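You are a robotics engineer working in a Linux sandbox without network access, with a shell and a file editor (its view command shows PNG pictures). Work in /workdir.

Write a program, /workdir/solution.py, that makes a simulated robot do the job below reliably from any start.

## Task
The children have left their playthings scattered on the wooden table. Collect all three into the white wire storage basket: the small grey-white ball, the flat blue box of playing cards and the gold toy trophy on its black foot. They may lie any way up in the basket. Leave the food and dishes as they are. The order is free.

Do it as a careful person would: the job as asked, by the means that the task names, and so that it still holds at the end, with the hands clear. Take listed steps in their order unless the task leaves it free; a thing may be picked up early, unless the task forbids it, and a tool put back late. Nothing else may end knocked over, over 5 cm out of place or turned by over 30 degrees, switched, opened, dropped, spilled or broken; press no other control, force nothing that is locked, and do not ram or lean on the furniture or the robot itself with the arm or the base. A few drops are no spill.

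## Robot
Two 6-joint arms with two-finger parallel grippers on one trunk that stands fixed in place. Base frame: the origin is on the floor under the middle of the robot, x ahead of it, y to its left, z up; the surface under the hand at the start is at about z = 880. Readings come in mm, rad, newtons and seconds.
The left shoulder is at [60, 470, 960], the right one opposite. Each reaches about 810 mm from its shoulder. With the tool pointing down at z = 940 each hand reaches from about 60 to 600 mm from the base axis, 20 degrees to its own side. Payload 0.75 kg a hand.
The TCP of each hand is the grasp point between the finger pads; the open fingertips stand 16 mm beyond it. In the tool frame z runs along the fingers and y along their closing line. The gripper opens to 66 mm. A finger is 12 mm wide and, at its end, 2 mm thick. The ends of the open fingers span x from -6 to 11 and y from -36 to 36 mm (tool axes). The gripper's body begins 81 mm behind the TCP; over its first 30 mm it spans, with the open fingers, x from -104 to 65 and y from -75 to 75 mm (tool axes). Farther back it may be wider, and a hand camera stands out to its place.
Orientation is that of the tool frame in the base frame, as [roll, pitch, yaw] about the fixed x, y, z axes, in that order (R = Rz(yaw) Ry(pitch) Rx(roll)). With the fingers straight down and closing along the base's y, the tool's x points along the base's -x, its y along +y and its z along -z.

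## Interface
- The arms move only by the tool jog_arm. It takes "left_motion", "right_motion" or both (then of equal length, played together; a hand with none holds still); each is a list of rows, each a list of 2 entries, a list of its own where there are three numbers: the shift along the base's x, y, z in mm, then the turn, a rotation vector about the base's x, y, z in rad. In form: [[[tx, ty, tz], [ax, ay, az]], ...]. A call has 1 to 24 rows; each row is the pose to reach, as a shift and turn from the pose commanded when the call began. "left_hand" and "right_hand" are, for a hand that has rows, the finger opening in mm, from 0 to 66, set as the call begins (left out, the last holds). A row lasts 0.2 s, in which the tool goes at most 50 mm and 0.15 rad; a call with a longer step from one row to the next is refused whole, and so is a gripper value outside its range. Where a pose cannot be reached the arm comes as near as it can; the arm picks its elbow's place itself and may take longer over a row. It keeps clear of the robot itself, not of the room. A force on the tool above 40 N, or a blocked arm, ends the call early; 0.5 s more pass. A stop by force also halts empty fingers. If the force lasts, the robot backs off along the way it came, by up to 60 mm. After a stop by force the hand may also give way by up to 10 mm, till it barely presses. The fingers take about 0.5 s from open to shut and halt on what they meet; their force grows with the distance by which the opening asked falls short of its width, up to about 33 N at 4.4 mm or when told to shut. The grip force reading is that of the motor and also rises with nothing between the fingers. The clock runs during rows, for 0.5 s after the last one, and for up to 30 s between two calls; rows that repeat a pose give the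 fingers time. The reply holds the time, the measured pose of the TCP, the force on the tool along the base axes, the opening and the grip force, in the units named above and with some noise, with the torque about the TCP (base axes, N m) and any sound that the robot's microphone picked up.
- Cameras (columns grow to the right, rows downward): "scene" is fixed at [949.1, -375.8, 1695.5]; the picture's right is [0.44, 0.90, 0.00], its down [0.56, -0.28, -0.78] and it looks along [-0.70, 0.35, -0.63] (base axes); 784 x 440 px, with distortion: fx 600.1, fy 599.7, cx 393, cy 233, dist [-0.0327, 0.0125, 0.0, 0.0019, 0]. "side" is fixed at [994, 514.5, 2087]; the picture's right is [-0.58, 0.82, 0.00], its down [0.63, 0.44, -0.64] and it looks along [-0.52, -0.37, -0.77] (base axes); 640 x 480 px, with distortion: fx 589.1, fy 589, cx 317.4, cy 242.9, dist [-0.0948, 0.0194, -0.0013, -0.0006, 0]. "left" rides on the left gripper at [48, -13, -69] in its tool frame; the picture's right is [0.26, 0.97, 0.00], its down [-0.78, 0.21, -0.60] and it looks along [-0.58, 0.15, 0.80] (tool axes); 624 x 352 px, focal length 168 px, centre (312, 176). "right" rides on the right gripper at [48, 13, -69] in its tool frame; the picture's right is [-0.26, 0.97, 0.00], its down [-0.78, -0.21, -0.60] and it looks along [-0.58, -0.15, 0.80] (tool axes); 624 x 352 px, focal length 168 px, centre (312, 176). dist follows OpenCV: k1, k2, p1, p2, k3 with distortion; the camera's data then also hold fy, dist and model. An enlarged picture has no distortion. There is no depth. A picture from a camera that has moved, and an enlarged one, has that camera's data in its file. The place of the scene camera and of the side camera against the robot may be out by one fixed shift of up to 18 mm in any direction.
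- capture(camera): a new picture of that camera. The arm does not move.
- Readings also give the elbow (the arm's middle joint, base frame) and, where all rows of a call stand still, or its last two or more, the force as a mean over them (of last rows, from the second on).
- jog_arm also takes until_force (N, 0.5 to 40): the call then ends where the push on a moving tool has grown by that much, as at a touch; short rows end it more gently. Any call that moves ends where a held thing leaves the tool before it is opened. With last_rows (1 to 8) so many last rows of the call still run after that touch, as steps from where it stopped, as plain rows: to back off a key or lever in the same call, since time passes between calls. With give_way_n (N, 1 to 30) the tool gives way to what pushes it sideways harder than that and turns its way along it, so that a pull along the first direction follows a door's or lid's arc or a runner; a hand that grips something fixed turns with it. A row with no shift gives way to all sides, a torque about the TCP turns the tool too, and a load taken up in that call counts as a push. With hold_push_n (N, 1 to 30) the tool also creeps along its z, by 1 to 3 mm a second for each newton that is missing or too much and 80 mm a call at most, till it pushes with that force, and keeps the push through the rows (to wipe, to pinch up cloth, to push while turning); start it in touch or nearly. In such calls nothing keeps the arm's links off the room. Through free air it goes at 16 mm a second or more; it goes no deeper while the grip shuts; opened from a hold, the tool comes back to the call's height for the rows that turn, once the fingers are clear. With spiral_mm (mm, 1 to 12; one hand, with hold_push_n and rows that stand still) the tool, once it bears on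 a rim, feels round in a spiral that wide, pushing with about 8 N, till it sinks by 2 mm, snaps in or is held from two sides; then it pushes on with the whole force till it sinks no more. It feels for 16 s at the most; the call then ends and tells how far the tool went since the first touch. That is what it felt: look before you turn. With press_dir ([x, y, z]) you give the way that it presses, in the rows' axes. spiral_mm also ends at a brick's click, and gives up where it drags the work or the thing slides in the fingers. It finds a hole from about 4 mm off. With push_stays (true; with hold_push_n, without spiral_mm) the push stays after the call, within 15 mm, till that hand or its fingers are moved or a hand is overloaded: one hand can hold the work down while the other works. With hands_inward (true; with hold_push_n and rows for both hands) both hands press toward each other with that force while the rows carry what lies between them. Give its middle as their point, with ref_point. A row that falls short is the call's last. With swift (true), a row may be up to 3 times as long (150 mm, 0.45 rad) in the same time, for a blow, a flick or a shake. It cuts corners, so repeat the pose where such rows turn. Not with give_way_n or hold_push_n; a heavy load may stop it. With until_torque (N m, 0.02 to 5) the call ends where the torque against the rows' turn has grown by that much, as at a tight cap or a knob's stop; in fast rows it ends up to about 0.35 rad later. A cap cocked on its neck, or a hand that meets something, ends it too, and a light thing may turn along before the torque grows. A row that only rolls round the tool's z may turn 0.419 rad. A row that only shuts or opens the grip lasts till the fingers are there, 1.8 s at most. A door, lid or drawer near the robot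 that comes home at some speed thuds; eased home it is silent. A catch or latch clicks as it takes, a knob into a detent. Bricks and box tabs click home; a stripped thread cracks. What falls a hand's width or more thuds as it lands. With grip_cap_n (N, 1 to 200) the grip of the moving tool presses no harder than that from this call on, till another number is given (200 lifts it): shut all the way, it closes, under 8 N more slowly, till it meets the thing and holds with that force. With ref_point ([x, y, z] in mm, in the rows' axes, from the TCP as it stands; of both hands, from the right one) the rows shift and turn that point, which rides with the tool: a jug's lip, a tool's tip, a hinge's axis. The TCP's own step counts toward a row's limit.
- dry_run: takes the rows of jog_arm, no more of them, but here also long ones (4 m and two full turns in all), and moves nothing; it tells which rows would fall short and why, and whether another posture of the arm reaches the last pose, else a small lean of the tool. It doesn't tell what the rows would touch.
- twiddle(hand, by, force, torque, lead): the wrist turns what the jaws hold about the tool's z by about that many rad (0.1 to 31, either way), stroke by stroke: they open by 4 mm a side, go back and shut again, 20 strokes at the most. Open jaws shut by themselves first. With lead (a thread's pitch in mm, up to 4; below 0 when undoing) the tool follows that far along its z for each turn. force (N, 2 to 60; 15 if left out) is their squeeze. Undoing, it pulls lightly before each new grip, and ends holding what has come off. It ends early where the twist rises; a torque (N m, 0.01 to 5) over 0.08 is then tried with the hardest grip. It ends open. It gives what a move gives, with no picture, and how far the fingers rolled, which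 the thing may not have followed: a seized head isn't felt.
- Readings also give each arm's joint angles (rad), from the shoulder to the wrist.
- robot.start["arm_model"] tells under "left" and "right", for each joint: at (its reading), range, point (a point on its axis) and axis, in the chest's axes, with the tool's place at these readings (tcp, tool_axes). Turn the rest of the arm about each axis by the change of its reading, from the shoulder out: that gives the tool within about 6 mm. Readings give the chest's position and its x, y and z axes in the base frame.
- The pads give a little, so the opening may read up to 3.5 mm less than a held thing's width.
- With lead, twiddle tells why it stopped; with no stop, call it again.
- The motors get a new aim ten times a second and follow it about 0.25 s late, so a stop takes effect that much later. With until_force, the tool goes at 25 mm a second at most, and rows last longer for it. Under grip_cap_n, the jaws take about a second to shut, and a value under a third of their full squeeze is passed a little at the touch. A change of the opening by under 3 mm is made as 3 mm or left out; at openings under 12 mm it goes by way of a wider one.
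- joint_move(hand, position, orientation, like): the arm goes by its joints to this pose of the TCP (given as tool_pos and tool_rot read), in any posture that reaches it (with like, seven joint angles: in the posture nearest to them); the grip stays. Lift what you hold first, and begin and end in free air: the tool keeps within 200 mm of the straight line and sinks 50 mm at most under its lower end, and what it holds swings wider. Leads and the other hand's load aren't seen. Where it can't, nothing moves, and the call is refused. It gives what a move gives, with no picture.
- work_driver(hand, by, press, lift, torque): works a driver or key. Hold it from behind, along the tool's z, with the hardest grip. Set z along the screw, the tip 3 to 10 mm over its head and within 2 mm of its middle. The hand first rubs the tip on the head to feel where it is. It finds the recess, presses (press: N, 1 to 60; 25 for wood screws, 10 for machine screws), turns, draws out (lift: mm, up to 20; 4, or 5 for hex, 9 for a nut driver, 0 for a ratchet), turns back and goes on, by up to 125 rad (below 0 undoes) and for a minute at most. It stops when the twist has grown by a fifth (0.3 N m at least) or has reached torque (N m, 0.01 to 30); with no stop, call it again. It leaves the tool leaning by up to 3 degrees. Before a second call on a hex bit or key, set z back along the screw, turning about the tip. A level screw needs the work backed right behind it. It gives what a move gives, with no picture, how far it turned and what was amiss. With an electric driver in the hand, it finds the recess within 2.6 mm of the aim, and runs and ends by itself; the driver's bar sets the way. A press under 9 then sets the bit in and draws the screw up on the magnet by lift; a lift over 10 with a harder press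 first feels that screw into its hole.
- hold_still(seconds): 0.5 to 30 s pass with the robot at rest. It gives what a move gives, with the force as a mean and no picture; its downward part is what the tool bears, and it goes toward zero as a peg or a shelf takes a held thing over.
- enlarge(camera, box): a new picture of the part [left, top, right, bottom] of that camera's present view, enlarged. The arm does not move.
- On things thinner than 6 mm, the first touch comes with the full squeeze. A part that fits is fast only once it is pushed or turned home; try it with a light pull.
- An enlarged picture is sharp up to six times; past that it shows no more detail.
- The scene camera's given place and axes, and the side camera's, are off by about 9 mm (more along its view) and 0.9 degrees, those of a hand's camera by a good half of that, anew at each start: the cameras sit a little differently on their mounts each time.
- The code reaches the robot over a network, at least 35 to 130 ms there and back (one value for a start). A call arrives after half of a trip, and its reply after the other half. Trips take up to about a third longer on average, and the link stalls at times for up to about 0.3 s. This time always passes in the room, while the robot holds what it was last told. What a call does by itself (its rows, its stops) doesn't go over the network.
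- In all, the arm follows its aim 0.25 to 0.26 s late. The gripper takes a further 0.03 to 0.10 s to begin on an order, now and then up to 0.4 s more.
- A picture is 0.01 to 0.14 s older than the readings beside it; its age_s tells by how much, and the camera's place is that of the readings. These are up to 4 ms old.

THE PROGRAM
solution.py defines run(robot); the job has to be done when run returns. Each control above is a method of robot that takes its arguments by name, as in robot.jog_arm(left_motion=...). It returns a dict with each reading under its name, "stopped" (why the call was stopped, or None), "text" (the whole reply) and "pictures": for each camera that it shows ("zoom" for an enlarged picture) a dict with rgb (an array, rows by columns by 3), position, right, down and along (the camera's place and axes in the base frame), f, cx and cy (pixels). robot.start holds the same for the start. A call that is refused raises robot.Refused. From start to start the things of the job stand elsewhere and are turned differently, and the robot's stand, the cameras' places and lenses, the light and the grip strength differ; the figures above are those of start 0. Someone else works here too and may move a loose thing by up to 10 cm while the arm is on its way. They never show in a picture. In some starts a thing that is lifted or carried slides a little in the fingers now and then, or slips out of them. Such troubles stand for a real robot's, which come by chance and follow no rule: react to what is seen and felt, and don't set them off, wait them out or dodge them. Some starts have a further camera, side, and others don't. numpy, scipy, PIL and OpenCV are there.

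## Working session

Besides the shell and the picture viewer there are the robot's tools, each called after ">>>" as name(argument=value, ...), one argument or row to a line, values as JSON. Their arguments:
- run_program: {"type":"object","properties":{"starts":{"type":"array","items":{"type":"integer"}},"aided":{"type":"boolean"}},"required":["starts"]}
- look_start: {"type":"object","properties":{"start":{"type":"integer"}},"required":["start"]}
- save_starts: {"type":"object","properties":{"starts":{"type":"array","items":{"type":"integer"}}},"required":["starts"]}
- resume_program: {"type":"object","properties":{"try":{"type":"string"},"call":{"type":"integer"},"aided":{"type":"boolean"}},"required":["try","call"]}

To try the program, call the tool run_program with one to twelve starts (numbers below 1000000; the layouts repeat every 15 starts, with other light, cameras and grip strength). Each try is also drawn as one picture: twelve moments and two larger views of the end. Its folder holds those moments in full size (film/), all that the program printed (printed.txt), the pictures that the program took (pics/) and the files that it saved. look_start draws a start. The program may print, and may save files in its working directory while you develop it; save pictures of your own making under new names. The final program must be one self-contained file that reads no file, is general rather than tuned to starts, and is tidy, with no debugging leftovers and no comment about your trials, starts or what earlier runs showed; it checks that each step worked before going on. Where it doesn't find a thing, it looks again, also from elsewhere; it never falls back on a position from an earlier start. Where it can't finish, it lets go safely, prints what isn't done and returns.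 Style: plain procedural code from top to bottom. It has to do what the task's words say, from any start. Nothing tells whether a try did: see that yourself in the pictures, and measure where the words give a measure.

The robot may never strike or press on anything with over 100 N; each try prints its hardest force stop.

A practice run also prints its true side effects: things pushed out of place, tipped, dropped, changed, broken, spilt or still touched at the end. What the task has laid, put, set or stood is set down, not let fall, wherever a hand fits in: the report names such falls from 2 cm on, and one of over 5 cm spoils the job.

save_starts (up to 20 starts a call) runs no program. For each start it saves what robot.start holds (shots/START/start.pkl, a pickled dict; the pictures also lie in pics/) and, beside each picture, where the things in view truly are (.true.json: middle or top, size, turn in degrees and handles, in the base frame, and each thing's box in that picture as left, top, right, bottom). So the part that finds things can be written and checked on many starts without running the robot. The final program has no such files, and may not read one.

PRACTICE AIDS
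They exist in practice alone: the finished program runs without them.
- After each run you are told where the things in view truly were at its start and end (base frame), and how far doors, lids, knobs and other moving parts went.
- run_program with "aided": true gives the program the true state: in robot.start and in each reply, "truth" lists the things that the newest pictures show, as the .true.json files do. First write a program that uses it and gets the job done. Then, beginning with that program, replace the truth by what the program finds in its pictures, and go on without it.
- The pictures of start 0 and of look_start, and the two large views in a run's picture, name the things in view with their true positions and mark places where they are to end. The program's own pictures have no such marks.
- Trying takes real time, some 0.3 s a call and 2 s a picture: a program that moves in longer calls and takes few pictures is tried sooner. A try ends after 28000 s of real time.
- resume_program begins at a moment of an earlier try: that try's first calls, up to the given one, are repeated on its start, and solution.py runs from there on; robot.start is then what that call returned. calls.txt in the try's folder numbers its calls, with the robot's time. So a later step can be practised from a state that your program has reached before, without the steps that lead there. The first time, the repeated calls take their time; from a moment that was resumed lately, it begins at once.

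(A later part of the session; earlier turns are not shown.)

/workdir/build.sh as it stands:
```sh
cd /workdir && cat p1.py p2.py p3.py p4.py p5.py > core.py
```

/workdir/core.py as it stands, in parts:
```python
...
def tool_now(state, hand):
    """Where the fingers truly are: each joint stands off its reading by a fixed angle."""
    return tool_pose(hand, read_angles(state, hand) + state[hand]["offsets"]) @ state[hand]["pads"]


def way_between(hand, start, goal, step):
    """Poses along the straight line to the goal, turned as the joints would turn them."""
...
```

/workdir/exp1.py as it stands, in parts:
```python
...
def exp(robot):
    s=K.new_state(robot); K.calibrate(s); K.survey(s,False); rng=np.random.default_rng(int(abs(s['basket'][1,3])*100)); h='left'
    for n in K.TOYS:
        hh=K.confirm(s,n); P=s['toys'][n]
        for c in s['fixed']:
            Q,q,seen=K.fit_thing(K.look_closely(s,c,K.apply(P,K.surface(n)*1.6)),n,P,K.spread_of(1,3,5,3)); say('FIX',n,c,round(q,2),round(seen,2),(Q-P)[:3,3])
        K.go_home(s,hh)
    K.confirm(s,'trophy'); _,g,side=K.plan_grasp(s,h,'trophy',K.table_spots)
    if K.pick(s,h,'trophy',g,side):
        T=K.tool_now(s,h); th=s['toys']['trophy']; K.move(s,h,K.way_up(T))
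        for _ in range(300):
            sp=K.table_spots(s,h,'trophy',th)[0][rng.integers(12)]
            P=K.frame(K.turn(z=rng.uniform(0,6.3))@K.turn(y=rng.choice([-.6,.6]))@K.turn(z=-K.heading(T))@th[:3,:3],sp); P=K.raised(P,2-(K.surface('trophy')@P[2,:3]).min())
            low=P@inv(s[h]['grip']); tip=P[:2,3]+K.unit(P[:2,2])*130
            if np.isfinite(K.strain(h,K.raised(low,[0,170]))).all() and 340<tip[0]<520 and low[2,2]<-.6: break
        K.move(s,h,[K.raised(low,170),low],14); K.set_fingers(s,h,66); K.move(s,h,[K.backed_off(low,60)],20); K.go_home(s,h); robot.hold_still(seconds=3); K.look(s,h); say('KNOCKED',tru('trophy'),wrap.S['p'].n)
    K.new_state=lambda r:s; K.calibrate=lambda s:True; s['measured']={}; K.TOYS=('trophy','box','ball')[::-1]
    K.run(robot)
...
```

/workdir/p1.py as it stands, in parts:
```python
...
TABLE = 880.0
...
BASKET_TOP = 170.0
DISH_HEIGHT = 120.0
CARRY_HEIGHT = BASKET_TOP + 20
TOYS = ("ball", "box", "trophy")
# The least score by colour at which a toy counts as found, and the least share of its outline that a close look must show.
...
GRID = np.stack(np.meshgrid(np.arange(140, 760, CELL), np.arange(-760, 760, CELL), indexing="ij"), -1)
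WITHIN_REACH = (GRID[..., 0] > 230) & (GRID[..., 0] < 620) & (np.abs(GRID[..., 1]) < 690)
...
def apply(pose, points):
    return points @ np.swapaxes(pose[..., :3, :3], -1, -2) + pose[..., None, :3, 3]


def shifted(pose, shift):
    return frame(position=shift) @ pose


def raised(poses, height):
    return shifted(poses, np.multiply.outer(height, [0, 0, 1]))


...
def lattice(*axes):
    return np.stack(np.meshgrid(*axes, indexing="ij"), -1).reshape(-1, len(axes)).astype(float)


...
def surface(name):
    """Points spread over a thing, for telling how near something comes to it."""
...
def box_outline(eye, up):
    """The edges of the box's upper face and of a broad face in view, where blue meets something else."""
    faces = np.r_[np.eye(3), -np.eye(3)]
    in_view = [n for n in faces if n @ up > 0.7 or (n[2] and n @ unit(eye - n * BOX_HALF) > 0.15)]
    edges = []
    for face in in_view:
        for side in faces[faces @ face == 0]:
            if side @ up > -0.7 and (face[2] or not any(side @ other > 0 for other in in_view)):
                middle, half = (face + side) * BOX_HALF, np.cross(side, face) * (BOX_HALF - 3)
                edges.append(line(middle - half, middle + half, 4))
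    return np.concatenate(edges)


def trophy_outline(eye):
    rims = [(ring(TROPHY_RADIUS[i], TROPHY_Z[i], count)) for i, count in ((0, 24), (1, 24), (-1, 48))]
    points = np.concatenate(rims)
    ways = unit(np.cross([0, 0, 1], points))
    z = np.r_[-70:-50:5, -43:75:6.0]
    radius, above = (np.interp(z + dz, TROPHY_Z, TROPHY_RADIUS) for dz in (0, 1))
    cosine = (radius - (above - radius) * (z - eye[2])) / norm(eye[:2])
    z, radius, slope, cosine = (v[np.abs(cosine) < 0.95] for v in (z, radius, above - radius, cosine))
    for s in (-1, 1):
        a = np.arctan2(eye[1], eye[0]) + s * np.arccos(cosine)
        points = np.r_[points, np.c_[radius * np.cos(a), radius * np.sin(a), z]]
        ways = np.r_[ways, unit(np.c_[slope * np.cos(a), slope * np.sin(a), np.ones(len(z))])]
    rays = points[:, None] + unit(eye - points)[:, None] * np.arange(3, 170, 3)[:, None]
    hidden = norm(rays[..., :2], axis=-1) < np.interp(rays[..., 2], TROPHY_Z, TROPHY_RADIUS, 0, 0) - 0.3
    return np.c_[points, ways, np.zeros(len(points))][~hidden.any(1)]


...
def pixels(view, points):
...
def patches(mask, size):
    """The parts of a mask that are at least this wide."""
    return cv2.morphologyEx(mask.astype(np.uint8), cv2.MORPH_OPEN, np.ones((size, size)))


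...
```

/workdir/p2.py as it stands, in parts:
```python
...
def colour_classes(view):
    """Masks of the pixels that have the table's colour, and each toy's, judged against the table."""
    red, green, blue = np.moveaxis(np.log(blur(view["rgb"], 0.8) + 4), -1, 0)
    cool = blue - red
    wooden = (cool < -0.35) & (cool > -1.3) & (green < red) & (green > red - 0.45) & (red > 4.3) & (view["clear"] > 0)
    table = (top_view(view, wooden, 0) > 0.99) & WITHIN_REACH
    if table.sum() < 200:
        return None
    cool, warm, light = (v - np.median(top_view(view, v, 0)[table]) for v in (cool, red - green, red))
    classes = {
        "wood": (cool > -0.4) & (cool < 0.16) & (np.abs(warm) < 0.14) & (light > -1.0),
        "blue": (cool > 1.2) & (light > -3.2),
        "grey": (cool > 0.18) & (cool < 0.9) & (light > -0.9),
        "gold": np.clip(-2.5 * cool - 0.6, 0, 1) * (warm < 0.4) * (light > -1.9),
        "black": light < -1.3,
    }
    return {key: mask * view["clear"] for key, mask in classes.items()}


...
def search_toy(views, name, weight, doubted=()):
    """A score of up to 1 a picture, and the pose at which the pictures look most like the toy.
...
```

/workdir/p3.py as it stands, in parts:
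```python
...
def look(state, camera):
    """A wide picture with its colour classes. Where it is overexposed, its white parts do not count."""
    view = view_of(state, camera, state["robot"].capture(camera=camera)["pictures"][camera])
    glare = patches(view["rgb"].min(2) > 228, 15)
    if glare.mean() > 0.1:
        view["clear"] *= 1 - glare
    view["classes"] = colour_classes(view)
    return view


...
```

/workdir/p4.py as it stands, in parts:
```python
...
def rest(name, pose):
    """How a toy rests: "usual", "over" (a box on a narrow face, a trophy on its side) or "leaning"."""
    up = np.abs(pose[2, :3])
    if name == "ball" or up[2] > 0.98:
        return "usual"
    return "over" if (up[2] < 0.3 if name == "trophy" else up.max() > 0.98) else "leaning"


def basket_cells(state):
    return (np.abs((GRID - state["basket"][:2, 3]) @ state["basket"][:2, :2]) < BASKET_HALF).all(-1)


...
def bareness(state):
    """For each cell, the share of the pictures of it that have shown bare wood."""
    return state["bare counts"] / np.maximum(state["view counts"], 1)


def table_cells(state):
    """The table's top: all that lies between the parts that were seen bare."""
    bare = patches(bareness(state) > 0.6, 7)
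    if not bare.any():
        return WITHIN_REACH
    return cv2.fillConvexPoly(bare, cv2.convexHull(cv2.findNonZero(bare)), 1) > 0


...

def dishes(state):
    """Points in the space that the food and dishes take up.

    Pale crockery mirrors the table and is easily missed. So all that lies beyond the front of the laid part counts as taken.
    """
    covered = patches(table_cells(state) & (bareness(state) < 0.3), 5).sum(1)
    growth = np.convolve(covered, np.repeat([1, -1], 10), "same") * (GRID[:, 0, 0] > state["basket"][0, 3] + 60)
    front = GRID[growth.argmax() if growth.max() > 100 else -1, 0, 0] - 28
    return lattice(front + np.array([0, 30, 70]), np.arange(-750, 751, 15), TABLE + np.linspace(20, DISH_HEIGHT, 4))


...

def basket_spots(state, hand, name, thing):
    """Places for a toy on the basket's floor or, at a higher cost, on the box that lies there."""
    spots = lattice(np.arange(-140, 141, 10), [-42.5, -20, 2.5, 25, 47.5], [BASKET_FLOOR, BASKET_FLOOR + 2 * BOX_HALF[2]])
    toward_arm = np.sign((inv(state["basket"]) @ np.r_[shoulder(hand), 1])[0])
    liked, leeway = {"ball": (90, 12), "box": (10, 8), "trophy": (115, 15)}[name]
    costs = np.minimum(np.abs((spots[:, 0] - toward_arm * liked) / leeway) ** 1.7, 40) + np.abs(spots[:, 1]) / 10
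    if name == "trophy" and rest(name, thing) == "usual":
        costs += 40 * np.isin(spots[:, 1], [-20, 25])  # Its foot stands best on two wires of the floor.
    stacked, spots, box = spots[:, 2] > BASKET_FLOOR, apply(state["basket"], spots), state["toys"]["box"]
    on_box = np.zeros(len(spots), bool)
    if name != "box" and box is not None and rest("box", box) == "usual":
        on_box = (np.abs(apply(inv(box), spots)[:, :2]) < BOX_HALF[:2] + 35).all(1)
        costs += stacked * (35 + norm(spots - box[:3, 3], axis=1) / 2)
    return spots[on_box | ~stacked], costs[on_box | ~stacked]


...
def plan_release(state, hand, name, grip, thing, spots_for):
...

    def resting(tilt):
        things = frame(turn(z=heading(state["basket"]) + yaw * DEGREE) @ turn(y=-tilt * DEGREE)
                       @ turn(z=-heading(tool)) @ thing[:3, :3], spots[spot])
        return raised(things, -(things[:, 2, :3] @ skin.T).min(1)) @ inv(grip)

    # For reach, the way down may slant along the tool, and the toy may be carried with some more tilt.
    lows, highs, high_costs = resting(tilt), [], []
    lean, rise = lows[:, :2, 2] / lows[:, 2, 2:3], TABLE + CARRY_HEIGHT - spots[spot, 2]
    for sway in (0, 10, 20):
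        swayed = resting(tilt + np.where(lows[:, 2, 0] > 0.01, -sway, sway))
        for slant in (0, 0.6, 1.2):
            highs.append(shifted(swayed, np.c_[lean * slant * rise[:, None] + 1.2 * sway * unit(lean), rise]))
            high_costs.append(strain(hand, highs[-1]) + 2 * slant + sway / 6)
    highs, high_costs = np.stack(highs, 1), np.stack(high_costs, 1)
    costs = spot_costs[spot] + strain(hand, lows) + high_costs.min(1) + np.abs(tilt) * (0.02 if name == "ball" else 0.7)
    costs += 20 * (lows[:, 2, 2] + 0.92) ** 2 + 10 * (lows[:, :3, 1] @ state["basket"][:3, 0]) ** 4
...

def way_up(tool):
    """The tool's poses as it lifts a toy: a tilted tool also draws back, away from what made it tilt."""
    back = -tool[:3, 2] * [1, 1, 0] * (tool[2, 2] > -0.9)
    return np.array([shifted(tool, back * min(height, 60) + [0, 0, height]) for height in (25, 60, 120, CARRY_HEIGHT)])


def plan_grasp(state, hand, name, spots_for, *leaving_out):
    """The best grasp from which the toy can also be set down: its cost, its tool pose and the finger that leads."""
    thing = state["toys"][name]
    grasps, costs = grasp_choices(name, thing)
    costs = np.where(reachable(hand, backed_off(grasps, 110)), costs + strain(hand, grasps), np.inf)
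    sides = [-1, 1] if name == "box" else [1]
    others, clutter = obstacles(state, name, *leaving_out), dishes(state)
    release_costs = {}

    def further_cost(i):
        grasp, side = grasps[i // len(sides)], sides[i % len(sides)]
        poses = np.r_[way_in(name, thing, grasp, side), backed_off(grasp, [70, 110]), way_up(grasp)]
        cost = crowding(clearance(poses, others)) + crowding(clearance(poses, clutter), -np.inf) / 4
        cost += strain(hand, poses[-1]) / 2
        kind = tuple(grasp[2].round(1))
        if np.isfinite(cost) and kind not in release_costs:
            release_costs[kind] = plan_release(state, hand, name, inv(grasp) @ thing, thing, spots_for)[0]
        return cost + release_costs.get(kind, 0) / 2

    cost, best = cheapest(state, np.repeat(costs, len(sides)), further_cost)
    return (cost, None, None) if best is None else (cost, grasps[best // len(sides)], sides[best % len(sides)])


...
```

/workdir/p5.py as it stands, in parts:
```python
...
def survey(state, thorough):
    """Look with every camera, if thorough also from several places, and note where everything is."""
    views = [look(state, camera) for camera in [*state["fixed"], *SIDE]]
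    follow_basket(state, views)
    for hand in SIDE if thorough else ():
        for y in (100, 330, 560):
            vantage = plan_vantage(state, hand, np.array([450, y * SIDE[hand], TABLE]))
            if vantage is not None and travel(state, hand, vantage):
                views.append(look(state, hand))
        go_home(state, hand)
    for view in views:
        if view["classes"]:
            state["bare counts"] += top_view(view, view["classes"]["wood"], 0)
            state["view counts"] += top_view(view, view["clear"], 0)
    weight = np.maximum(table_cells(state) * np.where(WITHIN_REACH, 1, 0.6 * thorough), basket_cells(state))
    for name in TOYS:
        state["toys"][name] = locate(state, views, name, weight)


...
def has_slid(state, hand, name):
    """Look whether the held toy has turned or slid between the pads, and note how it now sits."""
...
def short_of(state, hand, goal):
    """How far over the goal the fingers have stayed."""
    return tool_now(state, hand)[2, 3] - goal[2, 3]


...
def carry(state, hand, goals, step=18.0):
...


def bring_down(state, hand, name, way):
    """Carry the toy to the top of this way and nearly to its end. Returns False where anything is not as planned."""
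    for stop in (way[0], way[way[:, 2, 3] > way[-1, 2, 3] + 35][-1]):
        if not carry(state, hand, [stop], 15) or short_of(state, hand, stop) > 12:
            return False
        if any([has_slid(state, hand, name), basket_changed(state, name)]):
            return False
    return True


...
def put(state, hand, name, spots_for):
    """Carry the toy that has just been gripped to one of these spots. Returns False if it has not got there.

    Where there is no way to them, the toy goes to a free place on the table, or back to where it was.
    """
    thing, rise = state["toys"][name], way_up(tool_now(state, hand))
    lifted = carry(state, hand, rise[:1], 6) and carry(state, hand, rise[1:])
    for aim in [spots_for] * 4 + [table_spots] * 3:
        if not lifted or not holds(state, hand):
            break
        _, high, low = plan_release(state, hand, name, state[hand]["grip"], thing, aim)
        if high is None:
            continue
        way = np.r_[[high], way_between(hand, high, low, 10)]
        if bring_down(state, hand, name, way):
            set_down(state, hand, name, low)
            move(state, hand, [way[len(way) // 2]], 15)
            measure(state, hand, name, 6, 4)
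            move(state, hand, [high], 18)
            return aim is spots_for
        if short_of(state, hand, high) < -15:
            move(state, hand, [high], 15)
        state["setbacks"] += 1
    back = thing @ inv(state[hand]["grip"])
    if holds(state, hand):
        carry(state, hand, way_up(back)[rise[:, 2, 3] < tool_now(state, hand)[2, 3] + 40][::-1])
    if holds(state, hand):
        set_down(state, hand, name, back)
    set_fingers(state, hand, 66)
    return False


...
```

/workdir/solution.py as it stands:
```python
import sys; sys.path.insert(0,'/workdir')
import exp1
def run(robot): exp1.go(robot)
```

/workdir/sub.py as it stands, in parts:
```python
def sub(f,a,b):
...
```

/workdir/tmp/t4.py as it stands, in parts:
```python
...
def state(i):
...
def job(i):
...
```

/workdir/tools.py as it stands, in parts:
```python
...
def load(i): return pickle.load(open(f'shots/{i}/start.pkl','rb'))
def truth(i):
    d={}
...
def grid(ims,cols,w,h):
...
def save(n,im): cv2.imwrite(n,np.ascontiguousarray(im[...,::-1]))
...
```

View /workdir/tmp/a.png

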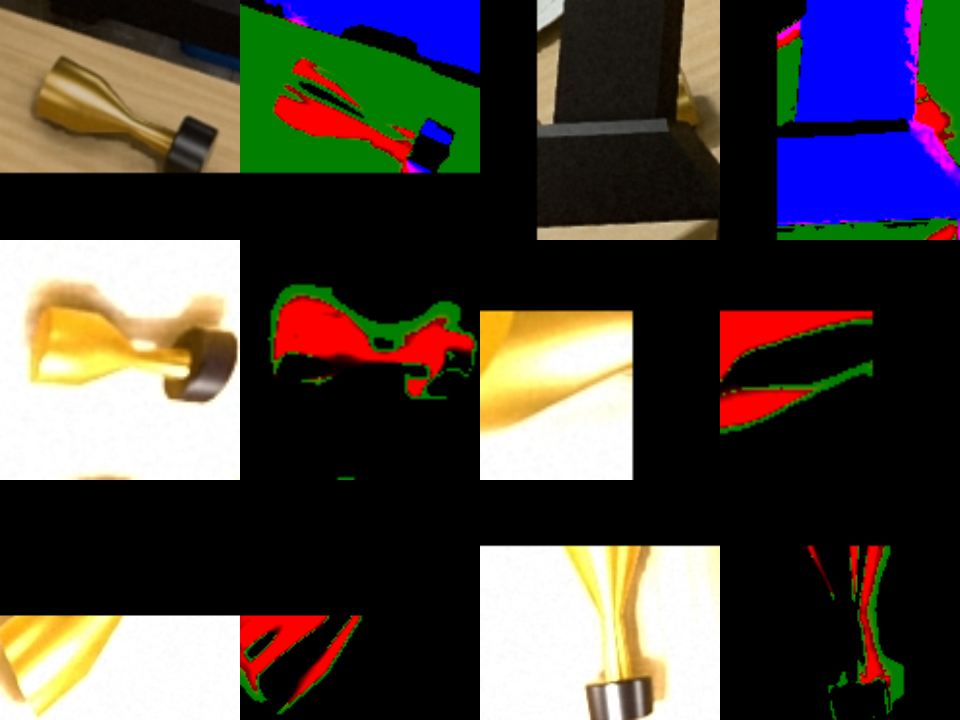

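```bash
cd /workdir && grep -v 'search b' runs/020_start120/log.txt | sed -n '/#240/,/Traceback/p' | cut -c1-170 | tail -24; cat > tmp/v2.py <<'E'
import sys,glob,pickle; sys.path.insert(0,'/workdir')
import numpy as np,cv2, core as K
r=[]
for f in sorted(glob.glob('shots/*/start.pkl')):
    s=pickle.load(open(f,'rb'))
    for c,p in s['pictures'].items():
        g=K.patches(p['rgb'].min(2)>228,15).mean()
        if g>.03: r.append((f.split('/')[1],c,round(float(g),2)))
print(len(glob.glob('shots/*/start.pkl')),r)
E
python3 tmp/v2.py
```

```text
  #251 l mv (376,360,934 y-77 t-0 u-1.00) e[-0.5  0.2  0.4] F[2. 0. 4.] w17.2  [true [374, 350, 918] y-163.0 t96]
  #252 l mv (377,359,922 y-77 t-0 u-1.00) e[0.2 0.6 3.2] F[ 4.  1. 16.] w17.2  [true [376, 350, 910] y-167.0 t90]
  #253 l mv (377,359,909 y-77 t-0 u-1.00) e[ 4.7  1.5 13. ] F[ 2.  3. 29.] w17.2  [true [380, 351, 910] y-167.0 t90]
  #254 l fingers 66 -> 65.9 grip 0.0
  #255 l mv (377,360,931 y-77 t0 u-1.00) e[ 3.3 -2.2  6.3] F[ 1.  0. -8.] w65.9  [true [380, 351, 910] y-167.0 t90]
  #256 l mv (377,359,1004 y-77 t-0 u-1.00) e[0.7 1.1 1.2] F[ 0.  0. -9.] w65.9  [true [380, 351, 910] y-167.0 t90]
  #257 fit trophy q0.88 seen1.00 d[ 0.4  0.1 -1.1  4.1  3.2 -2.9] (384,348,907 y-77 t90 u-0.00) [true [380, 351, 910] y-167.0 t90]
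  #258 l mv (377,359,1099 y-77 t-0 u-1.00) e[ 1.8 -0.  -3.2] F[-12.   4.  -9.] w65.9  [true [380, 351, 910] y-167.0 t90]
PUT trophy False baske (384,348,907 y-77 t90 u-0.00) [true [380, 351, 910] y-167.0 t90]
SURVEY False
 search trophy 3.57 (380,348,910 y-75 t90 u0.00) [true [380, 351, 910] y-167.0 t90]
  #265 fit trophy q0.92 seen1.00 d[-0.2 -0.  -0.   0.9  0.9 -2.9] (385,349,904 y-77 t90 u0.00) [true [380, 351, 910] y-167.0 t90]
CONFIRM trophy left
 plan_grasp left trophy () cost 39 (382,364,904 y102 t9 u-0.93) 1 20.0s
  #267 fit trophy q0.81 seen0.73 d[ 0.1  0.  -0.9 -2.8  0.3  2.3] (383,350,907 y-78 t90 u0.00) [true [380, 351, 910] y-167.0 t90]
  #268 l mv (389,362,963 y102 t9 u-0.93) e[1.3 0.5 2. ] F[3. 0. 6.] w65.9  
  #269 fit trophy q0.84 seen0.62 d[ 0.3  0.1  0.4  0.8 -0.   0.9] (383,350,908 y-78 t90 u-0.00) [true [380, 351, 910] y-167.0 t90]
  #270 l mv (380,364,908 y102 t10 u-0.92) e[-1.9  1.1 -0.4] F[ 3. -1. 10.] w65.7  
  #271 l fingers 0 -> 16.0 grip 32.2
PICK trophy True
  #272 l mv (378,366,931 y102 t10 u-0.92) e[-2.7  0.3 -2.2] F[  0.  -0. -12.] w16.0  [true [375, 352, 927] y-159.0 t103]
  #273 l mv (378,366,1096 y102 t10 u-0.92) e[ 0.2  0.3 -1.6] F[-17.   4. -13.] w16.0  [true [377, 352, 1091] y-158.0 t105]
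  #276 l mv (386,-97,1152 y-78 t52 u-0.57) e[ 2.8  0.2 -1.5] F[-15.  22. -14.] w16.0  [true [391, -92, 1136] y36.0 t157]
Traceback (most recent call last):
60 []
```

```bash
cd /workdir && cp p?.py old/ && cat sub.py && cat > tmp/e1.py <<'E'
import sys; sys.path.insert(0,'/workdir')
from sub import sub
sub('p1.py','''    return np.c_[points, ways, np.zeros(len(points))][~hidden.any(1)]''','''    return np.c_[points, ways, np.zeros(len(points))][hidden.sum(1) == hidden.sum(1).min()]''')
sub('p1.py','''if n @ up > 0.7 or (n[2]''','''if n @ up > np.abs(up).max() - 0.01 or (n[2]''')
sub('p2.py','''        "black": light < -1.3,''','''        "black": (light < -1.3) | ((light < -0.4) & (cool > 0.25)),''')
sub('p3.py','''    view["classes"] = colour_classes(view)''','''    view["classes"] = colour_classes(view) if glare.mean() < 0.3 else None''')
E
python3 tmp/e1.py; sh build.sh; cat > tmp/v1.py <<'E'
import sys,pickle; sys.path.insert(0,'/workdir')
import numpy as np,cv2, core as K
from tools import *
for r in ('111','120','123','129'):
  L=pickle.load(open(f'runs/020_start{r}/log.pkl','rb'))
  S=[x for x in L if x[0]=='search' and x[2]['trophy'].get('tilt',0)>80 and x[2]['trophy']['centre'][2]<915]
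  for x in S[:1]+[y for y in S if len(y[1])>4][:1]:
    views=x[1]; c=np.array(x[2]['trophy']['centre'])
    for v in views: v['classes']=K.colour_classes(v) if K.patches(v['rgb'].min(2)>228,15).mean()<.3 else None
    near=np.linalg.norm(K.GRID-c[:2],axis=-1)<40
    a=K.search_toy(views,'trophy',near*1.); b=K.search_toy(views,'trophy',K.WITHIN_REACH*~(np.linalg.norm(K.GRID-c[:2],axis=-1)<120))
    print(r,len(views),sum(v['classes'] is not None for v in views),'true',round(a[0],2),a[1][:3,3],c,'false',round(b[0],2),b[1][:3,3],[round(K.search_toy([v],'trophy',near*1.)[0],2) for v in views])
E
OMP_NUM_THREADS=1 python3 tmp/v1.py
```

```text
def sub(f,a,b):
    s=open(f).read(); assert s.count(a)==1,(f,a,s.count(a)); open(f,'w').write(s.replace(a,b))
111 4 3 true 0.75 [448. 480. 910.] [443. 485. 910.] false 0.84 [384. 372. 910.] [0.64, 0.26, 0.0, 0.27]
111 10 6 true 0.84 [448. 480. 910.] [443. 485. 910.] false 1.01 [ 616. -444.  910.] [0.65, 0.25, 0.0, 0.23, 0.0, 0.0, 0.0, 0.17, 0.0, 0.0]
120 4 4 true 1.82 [396. 544. 910.] [395. 549. 910.] false 1.31 [404. 428. 910.] [0.94, 0.05, 0.95, 0.03]
123 4 4 true 1.9 [380. 584. 910.] [370. 582. 910.] false 0.62 [332. 456. 910.] [0.7, 0.59, 0.84, 0.0]
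129 4 4 true 1.55 [352. 660. 910.] [356. 659. 910.] false 0.64 [ 260. -488.  910.] [0.59, 0.42, 0.85, 0.02]
```

```bash
cd /workdir && cat > tmp/v3.py <<'E'
import sys,pickle; sys.path.insert(0,'/workdir')
import numpy as np,cv2, core as K
from tools import *
ims=[]
for r,f in (('111',[384,372,910]),('120',[404,428,910])):
  L=pickle.load(open(f'runs/020_start{r}/log.pkl','rb'))
  x=[x for x in L if x[0]=='search' and x[2]['trophy'].get('tilt',0)>80 and x[2]['trophy']['centre'][2]<915][0]
  for v in x[1][:2]:
    cl=v['classes']=K.colour_classes(v); p=K.pixels(v,np.array([f],float))[0].astype(int)
    print(K.search_toy([v],'trophy',(np.linalg.norm(K.GRID-f[:2],axis=-1)<10)*1.)[0])
    for im in (v['rgb'].copy(),(np.dstack([cl['gold'],cl['wood']*.5,cl['black']])*255).astype(np.uint8)):
        cv2.circle(im,tuple(p.tolist()),8,(255,255,0),1); ims.append(im)
save('tmp/a.png',grid(ims,4,400,300))
E
OMP_NUM_THREADS=1 python3 tmp/v3.py
```

```text
0.19789820909500122
0.3072628974914551
0.5121868848800659
0.4050189256668091
```

View /workdir/tmp/a.png

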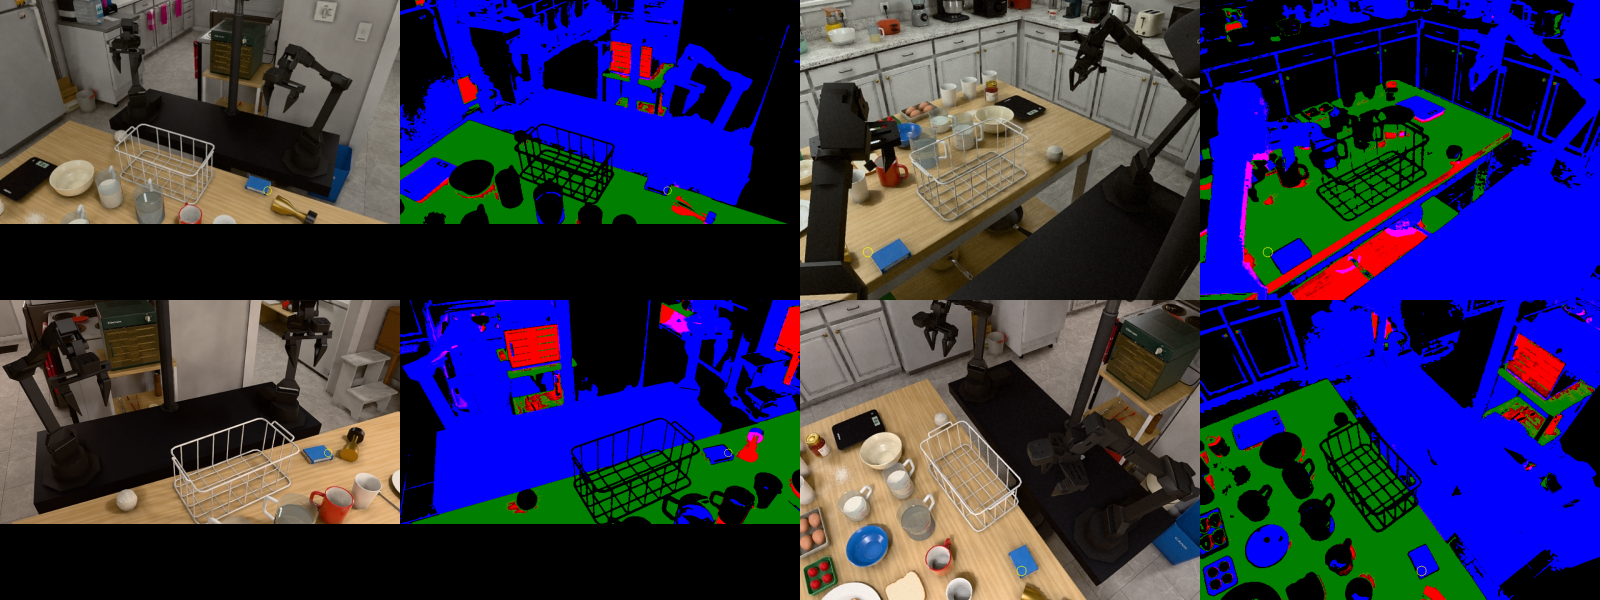

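```bash
cd /workdir && cat > tmp/e2.py <<'E'
import sys; sys.path.insert(0,'/workdir')
from sub import sub
sub('p2.py','''        "black": (light < -1.3) | ((light < -0.4) & (cool > 0.25)),''','''        "black": (light < np.where(cool > 0.25, -0.4, -1.3)) & (cool < 1.2),''')
sub('p4.py','''def dishes(state):
    """Points in the space that the food and dishes take up.

    Pale crockery mirrors the table and is easily missed. So all that lies beyond the front of the laid part counts as taken.
    """
    covered = patches(table_cells(state) & (bareness(state) < 0.3), 5).sum(1)
    growth = np.convolve(covered, np.repeat([1, -1], 10), "same") * (GRID[:, 0, 0] > state["basket"][0, 3] + 60)
    front = GRID[growth.argmax() if growth.max() > 100 else -1, 0, 0] - 28
    return lattice(front + np.array([0, 30, 70]), np.arange(-750, 751, 15), TABLE + np.linspace(20, DISH_HEIGHT, 4))
''','''def front_of_dishes(state):
    """The x at which the part of the table begins that is laid with food and dishes."""
    covered = patches(table_cells(state) & (bareness(state) < 0.3), 5).sum(1)
    growth = np.convolve(covered, np.repeat([1, -1], 10), "same") * (GRID[:, 0, 0] > state["basket"][0, 3] + 60)
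    return GRID[growth.argmax() if growth.max() > 100 else -1, 0, 0] - 28


def dishes(state):
    """Points in the space of the food and dishes. Pale crockery is easily missed, so all of the laid part counts as taken."""
    return lattice(front_of_dishes(state) + np.array([0, 30, 70]), np.arange(-750, 751, 15),
                   TABLE + np.linspace(20, DISH_HEIGHT, 4))
''')
sub('p5.py','''    weight = np.maximum(table_cells(state) * np.where(WITHIN_REACH, 1, 0.6 * thorough), basket_cells(state))
''','''    likely = WITHIN_REACH & (GRID[..., 0] < front_of_dishes(state) + 30)
    weight = np.maximum(table_cells(state) * np.where(likely, 1, 0.6 * thorough), basket_cells(state))
''')
sub('p1.py','''CARRY_HEIGHT = BASKET_TOP + 20
''','')
sub('p4.py','''def basket_spots(state''','''def carry_height(name, thing):
    """How high a toy is lifted: over the basket, with room for one that is held across its length to tip in the fingers."""
    return BASKET_TOP + {"ball": 20, "box": 35, "trophy": 20 if rest(name, thing) == "usual" else 60}[name]


def basket_spots(state''')
sub('p4.py','TABLE + CARRY_HEIGHT - spots[spot, 2]','TABLE + carry_height(name, thing) - spots[spot, 2]')
sub('p4.py','''def way_up(tool):''','''def way_up(name, thing, tool):''')
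sub('p4.py','''    return np.array([shifted(tool, back * min(height, 60) + [0, 0, height]) for height in (25, 60, 120, CARRY_HEIGHT)])
''','''    heights = (25, 60, 120, carry_height(name, thing))
    return np.array([shifted(tool, back * min(height, 60) + [0, 0, height]) for height in heights])


def way_over(state, hand, name, goal):
    """The tool's poses on the way to the goal, raised wherever the held toy would hang lower than it does there."""
    way = way_between(hand, tool_now(state, hand), goal, 14)
    lowest = apply(way @ state[hand]["grip"], surface(name))[..., 2].min(1)
    return raised(way, np.maximum(lowest[-1] - lowest, 0))
''')
sub('p4.py','way_up(grasp)]','way_up(name, thing, grasp)]')
sub('p5.py','''    for stop in (way[0], way[way[:, 2, 3] > way[-1, 2, 3] + 35][-1]):
        if not carry(state, hand, [stop], 15) or short_of(state, hand, stop) > 12:
''','''    for leg in (way_over(state, hand, name, way[0]), way[way[:, 2, 3] > way[-1, 2, 3] + 35][-1:]):
        if not carry(state, hand, leg, 16) or short_of(state, hand, leg[-1]) > 12:
''')
sub('p5.py','''    thing, rise = state["toys"][name], way_up(tool_now(state, hand))
    lifted = carry(state, hand, rise[:1], 6) and carry(state, hand, rise[1:])
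    for aim in [spots_for] * 4 + [table_spots] * 3:
''','''    thing = state["toys"][name]
    rise = way_up(name, thing, tool_now(state, hand))
    lifted = carry(state, hand, rise[:1], 6) and carry(state, hand, rise[1:])
    if lifted:
        has_slid(state, hand, name)
    for aim in [spots_for] * 5 + [table_spots] * 3:
''')
sub('p5.py','way_up(back)[','way_up(name, thing, back)[')
sub('exp1.py','K.way_up(T)',"K.way_up('trophy',th,T)")
E
python3 tmp/e2.py; sh build.sh; OMP_NUM_THREADS=1 python3 tmp/v1.py; OMP_NUM_THREADS=1 python3 tmp/t4.py 2>&1 | tail -50 | cut -c1-200
```

```text
111 4 3 true 0.75 [448. 480. 910.] [443. 485. 910.] false 0.5 [ 284. -124.  910.] [0.64, 0.26, 0.0, 0.27]
111 10 6 true 0.84 [448. 480. 910.] [443. 485. 910.] false 1.01 [ 616. -444.  910.] [0.65, 0.25, 0.0, 0.23, 0.0, 0.0, 0.0, 0.17, 0.0, 0.0]
120 4 4 true 1.82 [396. 544. 910.] [395. 549. 910.] false 0.47 [ 568. -344.  910.] [0.94, 0.05, 0.95, 0.03]
123 4 4 true 1.9 [380. 584. 910.] [370. 582. 910.] false 0.48 [ 596. -540.  910.] [0.7, 0.59, 0.84, 0.0]
129 4 4 true 1.55 [352. 660. 910.] [356. 659. 910.] false 0.64 [ 260. -488.  910.] [0.59, 0.42, 0.85, 0.02]
0 | 5s | ba 4  y30 t-0)>8  y66 t-0) u[-90.   2.  39.] b0.66 | bo 3 y-96 t10)>3 y-84 t10) u[10.  2. 17.] b0.75 | tr 9 y-15 t20)>15 y-84 t20) u[100.   2.  82.] b0.75
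1 | 6s | ba 3 -90 t-10)>1 8 y90 t5) u[90.  2. 38.] b0.84 | (inf) ASIDE 1 (380,536,1012 y75 t10) | bo 8 y-29 t30)>13 y-90 t30) u[-20.   2.  16.] b0.60 | tr 13 -75 t-20)>22 105 t-20) u[-110.    2.   82.
2 | 7s | ba 5  y30 t10)>9  y75 t10) u[70.  2. 39.] b0.83 | bo 7 -154 t20)>4 y-90 t20) u[-20.   2.  16.] b0.79 | tr 5  y-0 t10)>9 y-60 t10) u[-110.    3.   82.] b0.74
3 | 3s | ba 1  y-0 t-0)>1  y87 t-0) u[90.  3. 39.] b0.75 | bo 4 y-67 t20)>6 y-78 t20) u[-20.   2.  16.] b0.76 | tr 5 y-15 t10)>10 y-48 t10) u[-110.    3.   82.] b0.78
4 | 3s | ba 1  y15 t-0)>3  y84 t-0) u[-90.   2.  39.] b0.82 | bo 2 y-18 t20)>3 y-81 t20) u[10.  2. 16.] b0.83 | tr 6 y-15 t10)>6 y-66 t10) u[100.   2.  82.] b0.83
5 | 4s | ba 3  y15 t20)>3 8 y75 t5) u[80.  2. 38.] b0.89 | bo 6 y-51 t30)>6 y-90 t30) u[-20.   2.  16.] b0.67 | tr 6 y-30 t10)>11 y-60 t10) u[-110.    3.   82.] b0.75
6 | 6s | ba 3  y15 t-0)>5  y60 t-0) u[90.  3. 39.] b0.78 | bo 11 y-90 t30)>14 y-90 t30) u[-10.   2.  16.] b0.59 | tr 13 y-60 t20)>19 y-45 t20) u[-100.    3.   82.] b0.71
7 | 5s | ba 1  y15 t-0)>3  y75 t-0) u[90.  2. 39.] b0.75 | bo 15 -152 t-0)>23 y-90 t22) u[-20.   2.  33.] b0.80 | tr 11 180 t-20)>11 y90 t-20) u[-120.    2.   82.] b0.64
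8 | 9s | ba 6  y15 t30)>6 9 y69 t0) u[-90.   2.  39.] b0.79 | box (inf) slide 17 (477,337,915 y15 t20) [-120.    0.    0.] | bo 3 y-87 t20)>2 y-81 t20) u[10.  3. 16.] b0.84 | tr 11  y-0 t20)>15 y-81 t
9 | 6s | ba 7  y-0 t20)>11 8 y69 t5) u[80.  2. 38.] b0.81 | bo 2  y34 t10)>3 y-66 t10) u[-20.   2.  16.] b0.72 | tr 8 150 t-20)>5 y99 t-20) u[-120.    3.   82.] b0.82
10 | 3s | ba 0  y-0 t-0)>1  y74 t-0) u[-90.   2.  39.] b0.78 | bo 4 y-77 t20)>5 y-91 t20) u[10.  2. 16.] b0.84 | tr 14 165 t-30)>17 y89 t-30) u[110.   2.  82.] b0.95
11 | 4s | ba 3  y30 t-0)>5  y75 t-0) u[90.  2. 39.] b0.77 | bo 2 y-16 t30)>3 y-90 t30) u[-10.   3.  17.] b0.86 | tr 7 y-15 t10)>6 y-60 t10) u[-100.    2.   82.] b0.81
12 | 6s | ba 5  y45 t10)>9  y75 t10) u[70.  2. 39.] b0.80 | bo 8 y-73 t30)>9 y-90 t30) u[-20.   3.  16.] b0.82 | tr 6 y-30 t10)>11 y-60 t10) u[-110.    2.   82.] b0.72
13 | 8s | ba 8  y30 t30)>11  y75 t15) u[60.  3. 38.] b0.75 | bo 5  y31 t20)>8 y-90 t20) u[-30.   2.  16.] b0.84 | tr 19 120 t-30)>16 y90 t-30) u[-120.    3.   82.] b0.87
14 | 5s | ba 3  y15 t10)>6  y65 t10) u[70.  2. 39.] b0.75 | bo 6  y14 t-0)>9 y-85 t-0) u[-30.   2.  16.] b0.82 | tr 10  y-0 t30)>15  y35 t30) u[-120.    2.   82.] b0.67
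```

```bash
cd /workdir && cat tmp/t4.py | head -40; sed 's/"box": 35/"box": 20/' core.py > tmp/core.py; cd tmp; sed 's#/workdir#/workdir/tmp#; ' t4.py > t4b.py; cd ..
```

```text
import sys,time; sys.path.insert(0,'/workdir')
from tools import *
import core as K
from multiprocessing import Pool
def desc(T): return f"({T[0,3]:.0f},{T[1,3]:.0f},{T[2,3]:.0f} y{np.degrees(K.heading(T)):.0f} t{np.degrees(np.arcsin(-T[2,0])):.0f})"
def state(i):
    t=truth(i); P=lambda n,d=0:K.frame(K.turn(z=np.radians(t[n]['yaw']+d)),t[n]['centre'])
    s={'setbacks':0,'toys':{'box':P('playing card box',90),'trophy':P('trophy'),'ball':P('dryer ball')},'basket':K.shifted(P('freezer basket',90),[0,0,-85])}
    X=K.GRID[...,0]; s['bare counts']=1.*((X>272)&((X<568)|(X>740))&(abs(K.GRID[...,1])<650)); s['view counts']=X*0+1; return s
def job(i):
    s=state(i); out=[]; t0=time.time(); inv=np.linalg.inv
    for n in K.TOYS:
        h='right' if n=='ball' else 'left'
        c,g,side=K.plan_grasp(s,h,n,K.basket_spots)
        if n=='box' and c>25 and K.plan_grasp(s,h,n,K.basket_spots,'trophy')[0]<min(25,c-10):
            T=s['toys']['trophy']; c1,g,_=K.plan_grasp(s,h,'trophy',K.table_spots); c2,hi,lo=K.plan_release(s,h,'trophy',inv(g)@T,T,K.table_spots)
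            s['toys']['trophy']=lo@inv(g)@T; out.append(f'({c:.0f}) ASIDE {c1:.0f} {desc(lo)}'); c,g,side=K.plan_grasp(s,h,n,K.basket_spots)
        if g is None or n=='box' and c>25:
            c0=c; c,T,sh=K.plan_slide(s,h,n); out.append(f'{n} ({c0:.0f}) slide {c:.0f} {T is not None and desc(T)} {sh}')
            if T is None: continue
            s['toys'][n]=K.shifted(s['toys'][n],sh); c,g,side=K.plan_grasp(s,h,n,K.basket_spots)
            if g is None: continue
        c2,hi,lo=K.plan_release(s,h,n,inv(g)@s['toys'][n],s['toys'][n],K.basket_spots); s['toys'][n]=lo@inv(g)@s['toys'][n]
        out.append(f"{n[:2]} {c:.0f} {desc(g)[-9:]}>{c2:.0f} {desc(lo)[-9:]} u{(inv(s['basket'])@s['toys'][n])[:3,3].round()} b{K.joint_angles(h,hi)[2]:.2f}")
    return ' | '.join([str(i),f'{time.time()-t0:.0f}s',*out])
if __name__=='__main__':
    with Pool(2) as p: print('\n'.join(p.map(job,range(15))))
```

```bash
cd /workdir && rm tmp/core.py tmp/t4b.py; cat > tmp/t5.py <<'E'
import sys; sys.path.insert(0,'/workdir'); sys.path.insert(0,'/workdir/tmp')
import t4; K=t4.K
f=K.carry_height
for h in (20,28,35):
    K.carry_height=lambda n,t: 170+h if n=='box' else f(n,t)
    print(h,t4.job(7))
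E
OMP_NUM_THREADS=1 python3 tmp/t5.py
```

```text
20 7 | 5s | ba 1  y15 t-0)>3  y75 t-0) u[90.  2. 39.] b0.75 | bo 15 -152 t-0)>23 y-90 t22) u[-10.   2.  33.] b0.80 | tr 10 y-30 t20)>18 y-45 t20) u[-100.    2.   82.] b0.90
28 7 | 5s | ba 1  y15 t-0)>3  y75 t-0) u[90.  2. 39.] b0.75 | bo 15 -152 t-0)>23 y-90 t22) u[-20.   2.  33.] b0.82 | tr 11 180 t-20)>11 y90 t-20) u[-120.    2.   82.] b0.64
35 7 | 5s | ba 1  y15 t-0)>3  y75 t-0) u[90.  2. 39.] b0.75 | bo 15 -152 t-0)>23 y-90 t22) u[-20.   2.  33.] b0.80 | tr 11 180 t-20)>11 y90 t-20) u[-120.    2.   82.] b0.64
```

```bash
cd /workdir && cp solution.py tmp/sol_exp1.py && cp core.py solution.py
```

```text
(no output)
```

>>> run_program(
  starts=[1000,1001,1002,1003,1004,1005,1006,1007],
)

```text
start 1000: the program ran to its end; ended at 192 s after 144 calls; force stops 0; side effects: none; picture: runs/021_start1000/film.png
truly, at the start (base frame, mm): dryer ball middle [339.0, -446.0, 911.0], turned 5.0 degrees; freezer basket middle [374.0, -62.0, 965.0], turned -1.0 degrees; playing card box middle [317.0, 359.0, 890.0], turned 13.0 degrees; trophy middle [492.0, 271.0, 955.0], turned 74.0 degrees; coffee cup middle [600.0, 290.0, 928.0], turned 90.0 degrees; mixing bowl middle [630.0, -350.0, 918.0], turned 90.0 degrees; kitchen scale tare button middle [604.0, -625.0, 899.0], slid to -0.0 (shut 0.0, open 2.0); table spoon middle [640.0, 380.0, 882.0], turned 95.0 degrees; used plate middle [640.0, 510.0, 891.0], turned 90.0 degrees
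truly, at the end (base frame, mm): dryer ball middle [374.0, -152.0, 917.0], turned 81.0 degrees; freezer basket middle [374.0, -61.0, 965.0], turned -1.0 degrees; playing card box middle [370.0, -51.0, 896.0], turned -1.0 degrees; trophy middle [371.0, 52.0, 964.0], turned 23.0 degrees
truly, parts that move: kitchen scale tare button slides from 0 (shut) to 2 (open) mm: -0 at the start, -0 to -0 on the way, -0 at the end
All three toys are in the basket.

start 1001: the program ran to its end; ended at 201 s after 142 calls; force stops 0; side effects: none; picture: runs/021_start1001/film.png
truly, at the start (base frame, mm): dryer ball middle [327.0, -314.0, 911.0], turned -107.0 degrees; freezer basket middle [405.0, 0.0, 965.0], turned -180.0 degrees; playing card box middle [363.0, 377.0, 890.0], turned -106.0 degrees; trophy middle [469.0, 366.0, 955.0], turned 60.0 degrees; coffee cup middle [600.0, 340.0, 928.0], turned 90.0 degrees; kitchen scale tare button middle [604.0, -575.0, 899.0], slid to -0.0 (shut 0.0, open 2.0); table spoon middle [640.0, 430.0, 882.0], turned 95.0 degrees; used plate middle [640.0, 560.0, 891.0], turned 90.0 degrees; mixing bowl middle [630.0, -300.0, 918.0], turned 90.0 degrees
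truly, at the end (base frame, mm): dryer ball middle [406.0, -79.0, 917.0], turned -62.0 degrees; freezer basket middle [405.0, 0.0, 965.0], turned 180.0 degrees; playing card box middle [405.0, 9.0, 896.0], turned 180.0 degrees; trophy middle [407.0, 91.0, 961.0], turned 29.0 degrees; coffee cup middle [600.0, 340.0, 928.0], turned 90.0 degrees
truly, parts that move: kitchen scale tare button slides from 0 (shut) to 2 (open) mm: -0 at the start, -0 to -0 on the way, -0 at the end
All three toys are in the basket.

start 1002: the program ran to its end; ended at 211 s after 154 calls; force stops 0; side effects: none; picture: runs/021_start1002/film.png
truly, at the start (base frame, mm): dryer ball middle [436.0, -297.0, 911.0], turned -100.0 degrees; freezer basket middle [455.0, 0.0, 965.0], turned -180.0 degrees; playing card box middle [388.0, 433.0, 890.0], turned 17.0 degrees; trophy middle [380.0, 317.0, 955.0], turned -172.0 degrees; coffee cup middle [650.0, 340.0, 928.0], turned 90.0 degrees
truly, at the end (base frame, mm): dryer ball middle [456.0, -70.0, 917.0], turned -105.0 degrees; freezer basket middle [455.0, 0.0, 965.0], turned 180.0 degrees; playing card box middle [454.0, 21.0, 896.0], turned 0.0 degrees; trophy middle [459.0, 109.0, 961.0], turned 158.0 degrees
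All three toys are in the basket.

start 1003: the program ran to its end; ended at 195 s after 140 calls; force stops 0; side effects: none; picture: runs/021_start1003/film.png
truly, at the start (base frame, mm): dryer ball middle [438.0, -217.0, 911.0], turned 42.0 degrees; freezer basket middle [405.0, 50.0, 965.0], turned -180.0 degrees; playing card box middle [367.0, 473.0, 890.0], turned 121.0 degrees; trophy middle [495.0, 314.0, 955.0], turned -172.0 degrees
truly, at the end (base frame, mm): dryer ball middle [420.0, -48.0, 917.0], turned 101.0 degrees; freezer basket middle [405.0, 51.0, 965.0], turned -180.0 degrees; playing card box middle [418.0, 31.0, 896.0], turned 21.0 degrees; trophy middle [372.0, 147.0, 916.0], turned -157.0 degrees; coffee cup middle [600.0, 390.0, 928.0], turned 90.0 degrees
truly, parts that move: kitchen scale tare button slides from 0 (shut) to 2 (open) mm: -0 at the start, -0 to -0 on the way, -0 at the end
All three toys are in the basket.

start 1004: the program ran to its end; ended at 213 s after 142 calls; force stops 0; side effects: none; picture: runs/021_start1004/film.png
truly, at the start (base frame, mm): dryer ball middle [421.0, -368.0, 911.0], turned -109.0 degrees; freezer basket middle [370.0, 67.0, 965.0], turned 170.0 degrees; playing card box middle [346.0, 368.0, 890.0], turned 104.0 degrees; trophy middle [486.0, 478.0, 955.0], turned 91.0 degrees; coffee cup middle [600.0, 390.0, 928.0], turned 90.0 degrees; kitchen scale tare button middle [604.0, -525.0, 899.0], slid to -0.0 (shut 0.0, open 2.0); table spoon middle [640.0, 480.0, 882.0], turned 95.0 degrees; red mug middle [598.0, 263.0, 926.0], turned -90.0 degrees
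truly, at the end (base frame, mm): dryer ball middle [360.0, -4.0, 917.0], turned -60.0 degrees; freezer basket middle [370.0, 67.0, 965.0], turned 170.0 degrees; playing card box middle [381.0, 95.0, 896.0], turned 5.0 degrees; trophy middle [396.0, 185.0, 961.0], turned 127.0 degrees
truly, parts that move: kitchen scale tare button slides from 0 (shut) to 2 (open) mm: -0 at the start, -0 to -0 on the way, -0 at the end
All three toys are in the basket.

start 1005: the program ran to its end; ended at 212 s after 154 calls; force stops 0; side effects: none; picture: runs/021_start1005/film.png
truly, at the start (base frame, mm): dryer ball middle [342.0, -303.0, 911.0], turned 163.0 degrees; freezer basket middle [378.0, 46.0, 965.0], turned 6.0 degrees; playing card box middle [376.0, 403.0, 890.0], turned -6.0 degrees; trophy middle [481.0, 332.0, 955.0], turned -136.0 degrees; coffee cup middle [600.0, 390.0, 928.0], turned 90.0 degrees; kitchen scale tare button middle [604.0, -525.0, 899.0], slid to -0.0 (shut 0.0, open 2.0); table spoon middle [640.0, 480.0, 882.0], turned 95.0 degrees; red mug middle [598.0, 263.0, 926.0], turned -90.0 degrees
truly, at the end (base frame, mm): dryer ball middle [387.0, -52.0, 917.0], turned -115.0 degrees; freezer basket middle [378.0, 47.0, 965.0], turned 6.0 degrees; playing card box middle [374.0, 23.0, 896.0], turned -2.0 degrees; trophy middle [427.0, 145.0, 916.0], turned 178.0 degrees
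truly, parts that move: kitchen scale tare button slides from 0 (shut) to 2 (open) mm: -0 at the start, -0 to -0 on the way, -0 at the end
All three toys are in the basket.

start 1006: the program ran to its end; ended at 298 s after 209 calls; force stops 0; side effects: none; picture: runs/021_start1006/film.png
truly, at the start (base frame, mm): dryer ball middle [443.0, -366.0, 911.0], turned 83.0 degrees; freezer basket middle [405.0, -100.0, 965.0], turned -180.0 degrees; playing card box middle [376.0, 210.0, 890.0], turned 61.0 degrees; trophy middle [382.0, 306.0, 955.0], turned -84.0 degrees; mixing bowl middle [630.0, -400.0, 918.0], turned 90.0 degrees; used plate middle [640.0, 460.0, 891.0], turned 90.0 degrees; table sponge middle [600.0, 650.0, 896.0]; table spoon middle [640.0, 330.0, 882.0], turned 95.0 degrees; coffee cup middle [600.0, 240.0, 928.0], turned 90.0 degrees
truly, at the end (base frame, mm): dryer ball middle [410.0, -182.0, 917.0], turned -97.0 degrees; freezer basket middle [405.0, -99.0, 965.0], turned 180.0 degrees; playing card box middle [414.0, -81.0, 896.0], turned 1.0 degrees; trophy middle [418.0, 15.0, 964.0], turned -68.0 degrees
All three toys are in the basket.

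start 1007: the program ran to its end; ended at 202 s after 139 calls; force stops 0; side effects: none; picture: runs/021_start1007/film.png
truly, at the start (base frame, mm): dryer ball middle [358.0, -269.0, 911.0], turned 68.0 degrees; freezer basket middle [405.0, 50.0, 965.0], turned -180.0 degrees; playing card box middle [362.0, 332.0, 890.0], turned -64.0 degrees; trophy middle [428.0, 481.0, 955.0], turned 152.0 degrees; coffee cup middle [600.0, 390.0, 928.0], turned 90.0 degrees; kitchen scale tare button middle [604.0, -525.0, 899.0], slid to -0.0 (shut 0.0, open 2.0); table spoon middle [640.0, 480.0, 882.0], turned 95.0 degrees; red mug middle [598.0, 263.0, 926.0], turned -90.0 degrees
truly, at the end (base frame, mm): dryer ball middle [410.0, -24.0, 917.0], turned 128.0 degrees; freezer basket middle [405.0, 50.0, 965.0], turned -180.0 degrees; playing card box middle [408.0, 69.0, 896.0], turned 0.0 degrees; trophy middle [408.0, 152.0, 961.0], turned 92.0 degrees; coffee cup middle [600.0, 390.0, 928.0], turned 90.0 degrees
truly, parts that move: kitchen scale tare button slides from 0 (shut) to 2 (open) mm: -0 at the start, -0 to -0 on the way, -0 at the end
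All three toys are in the basket.
```

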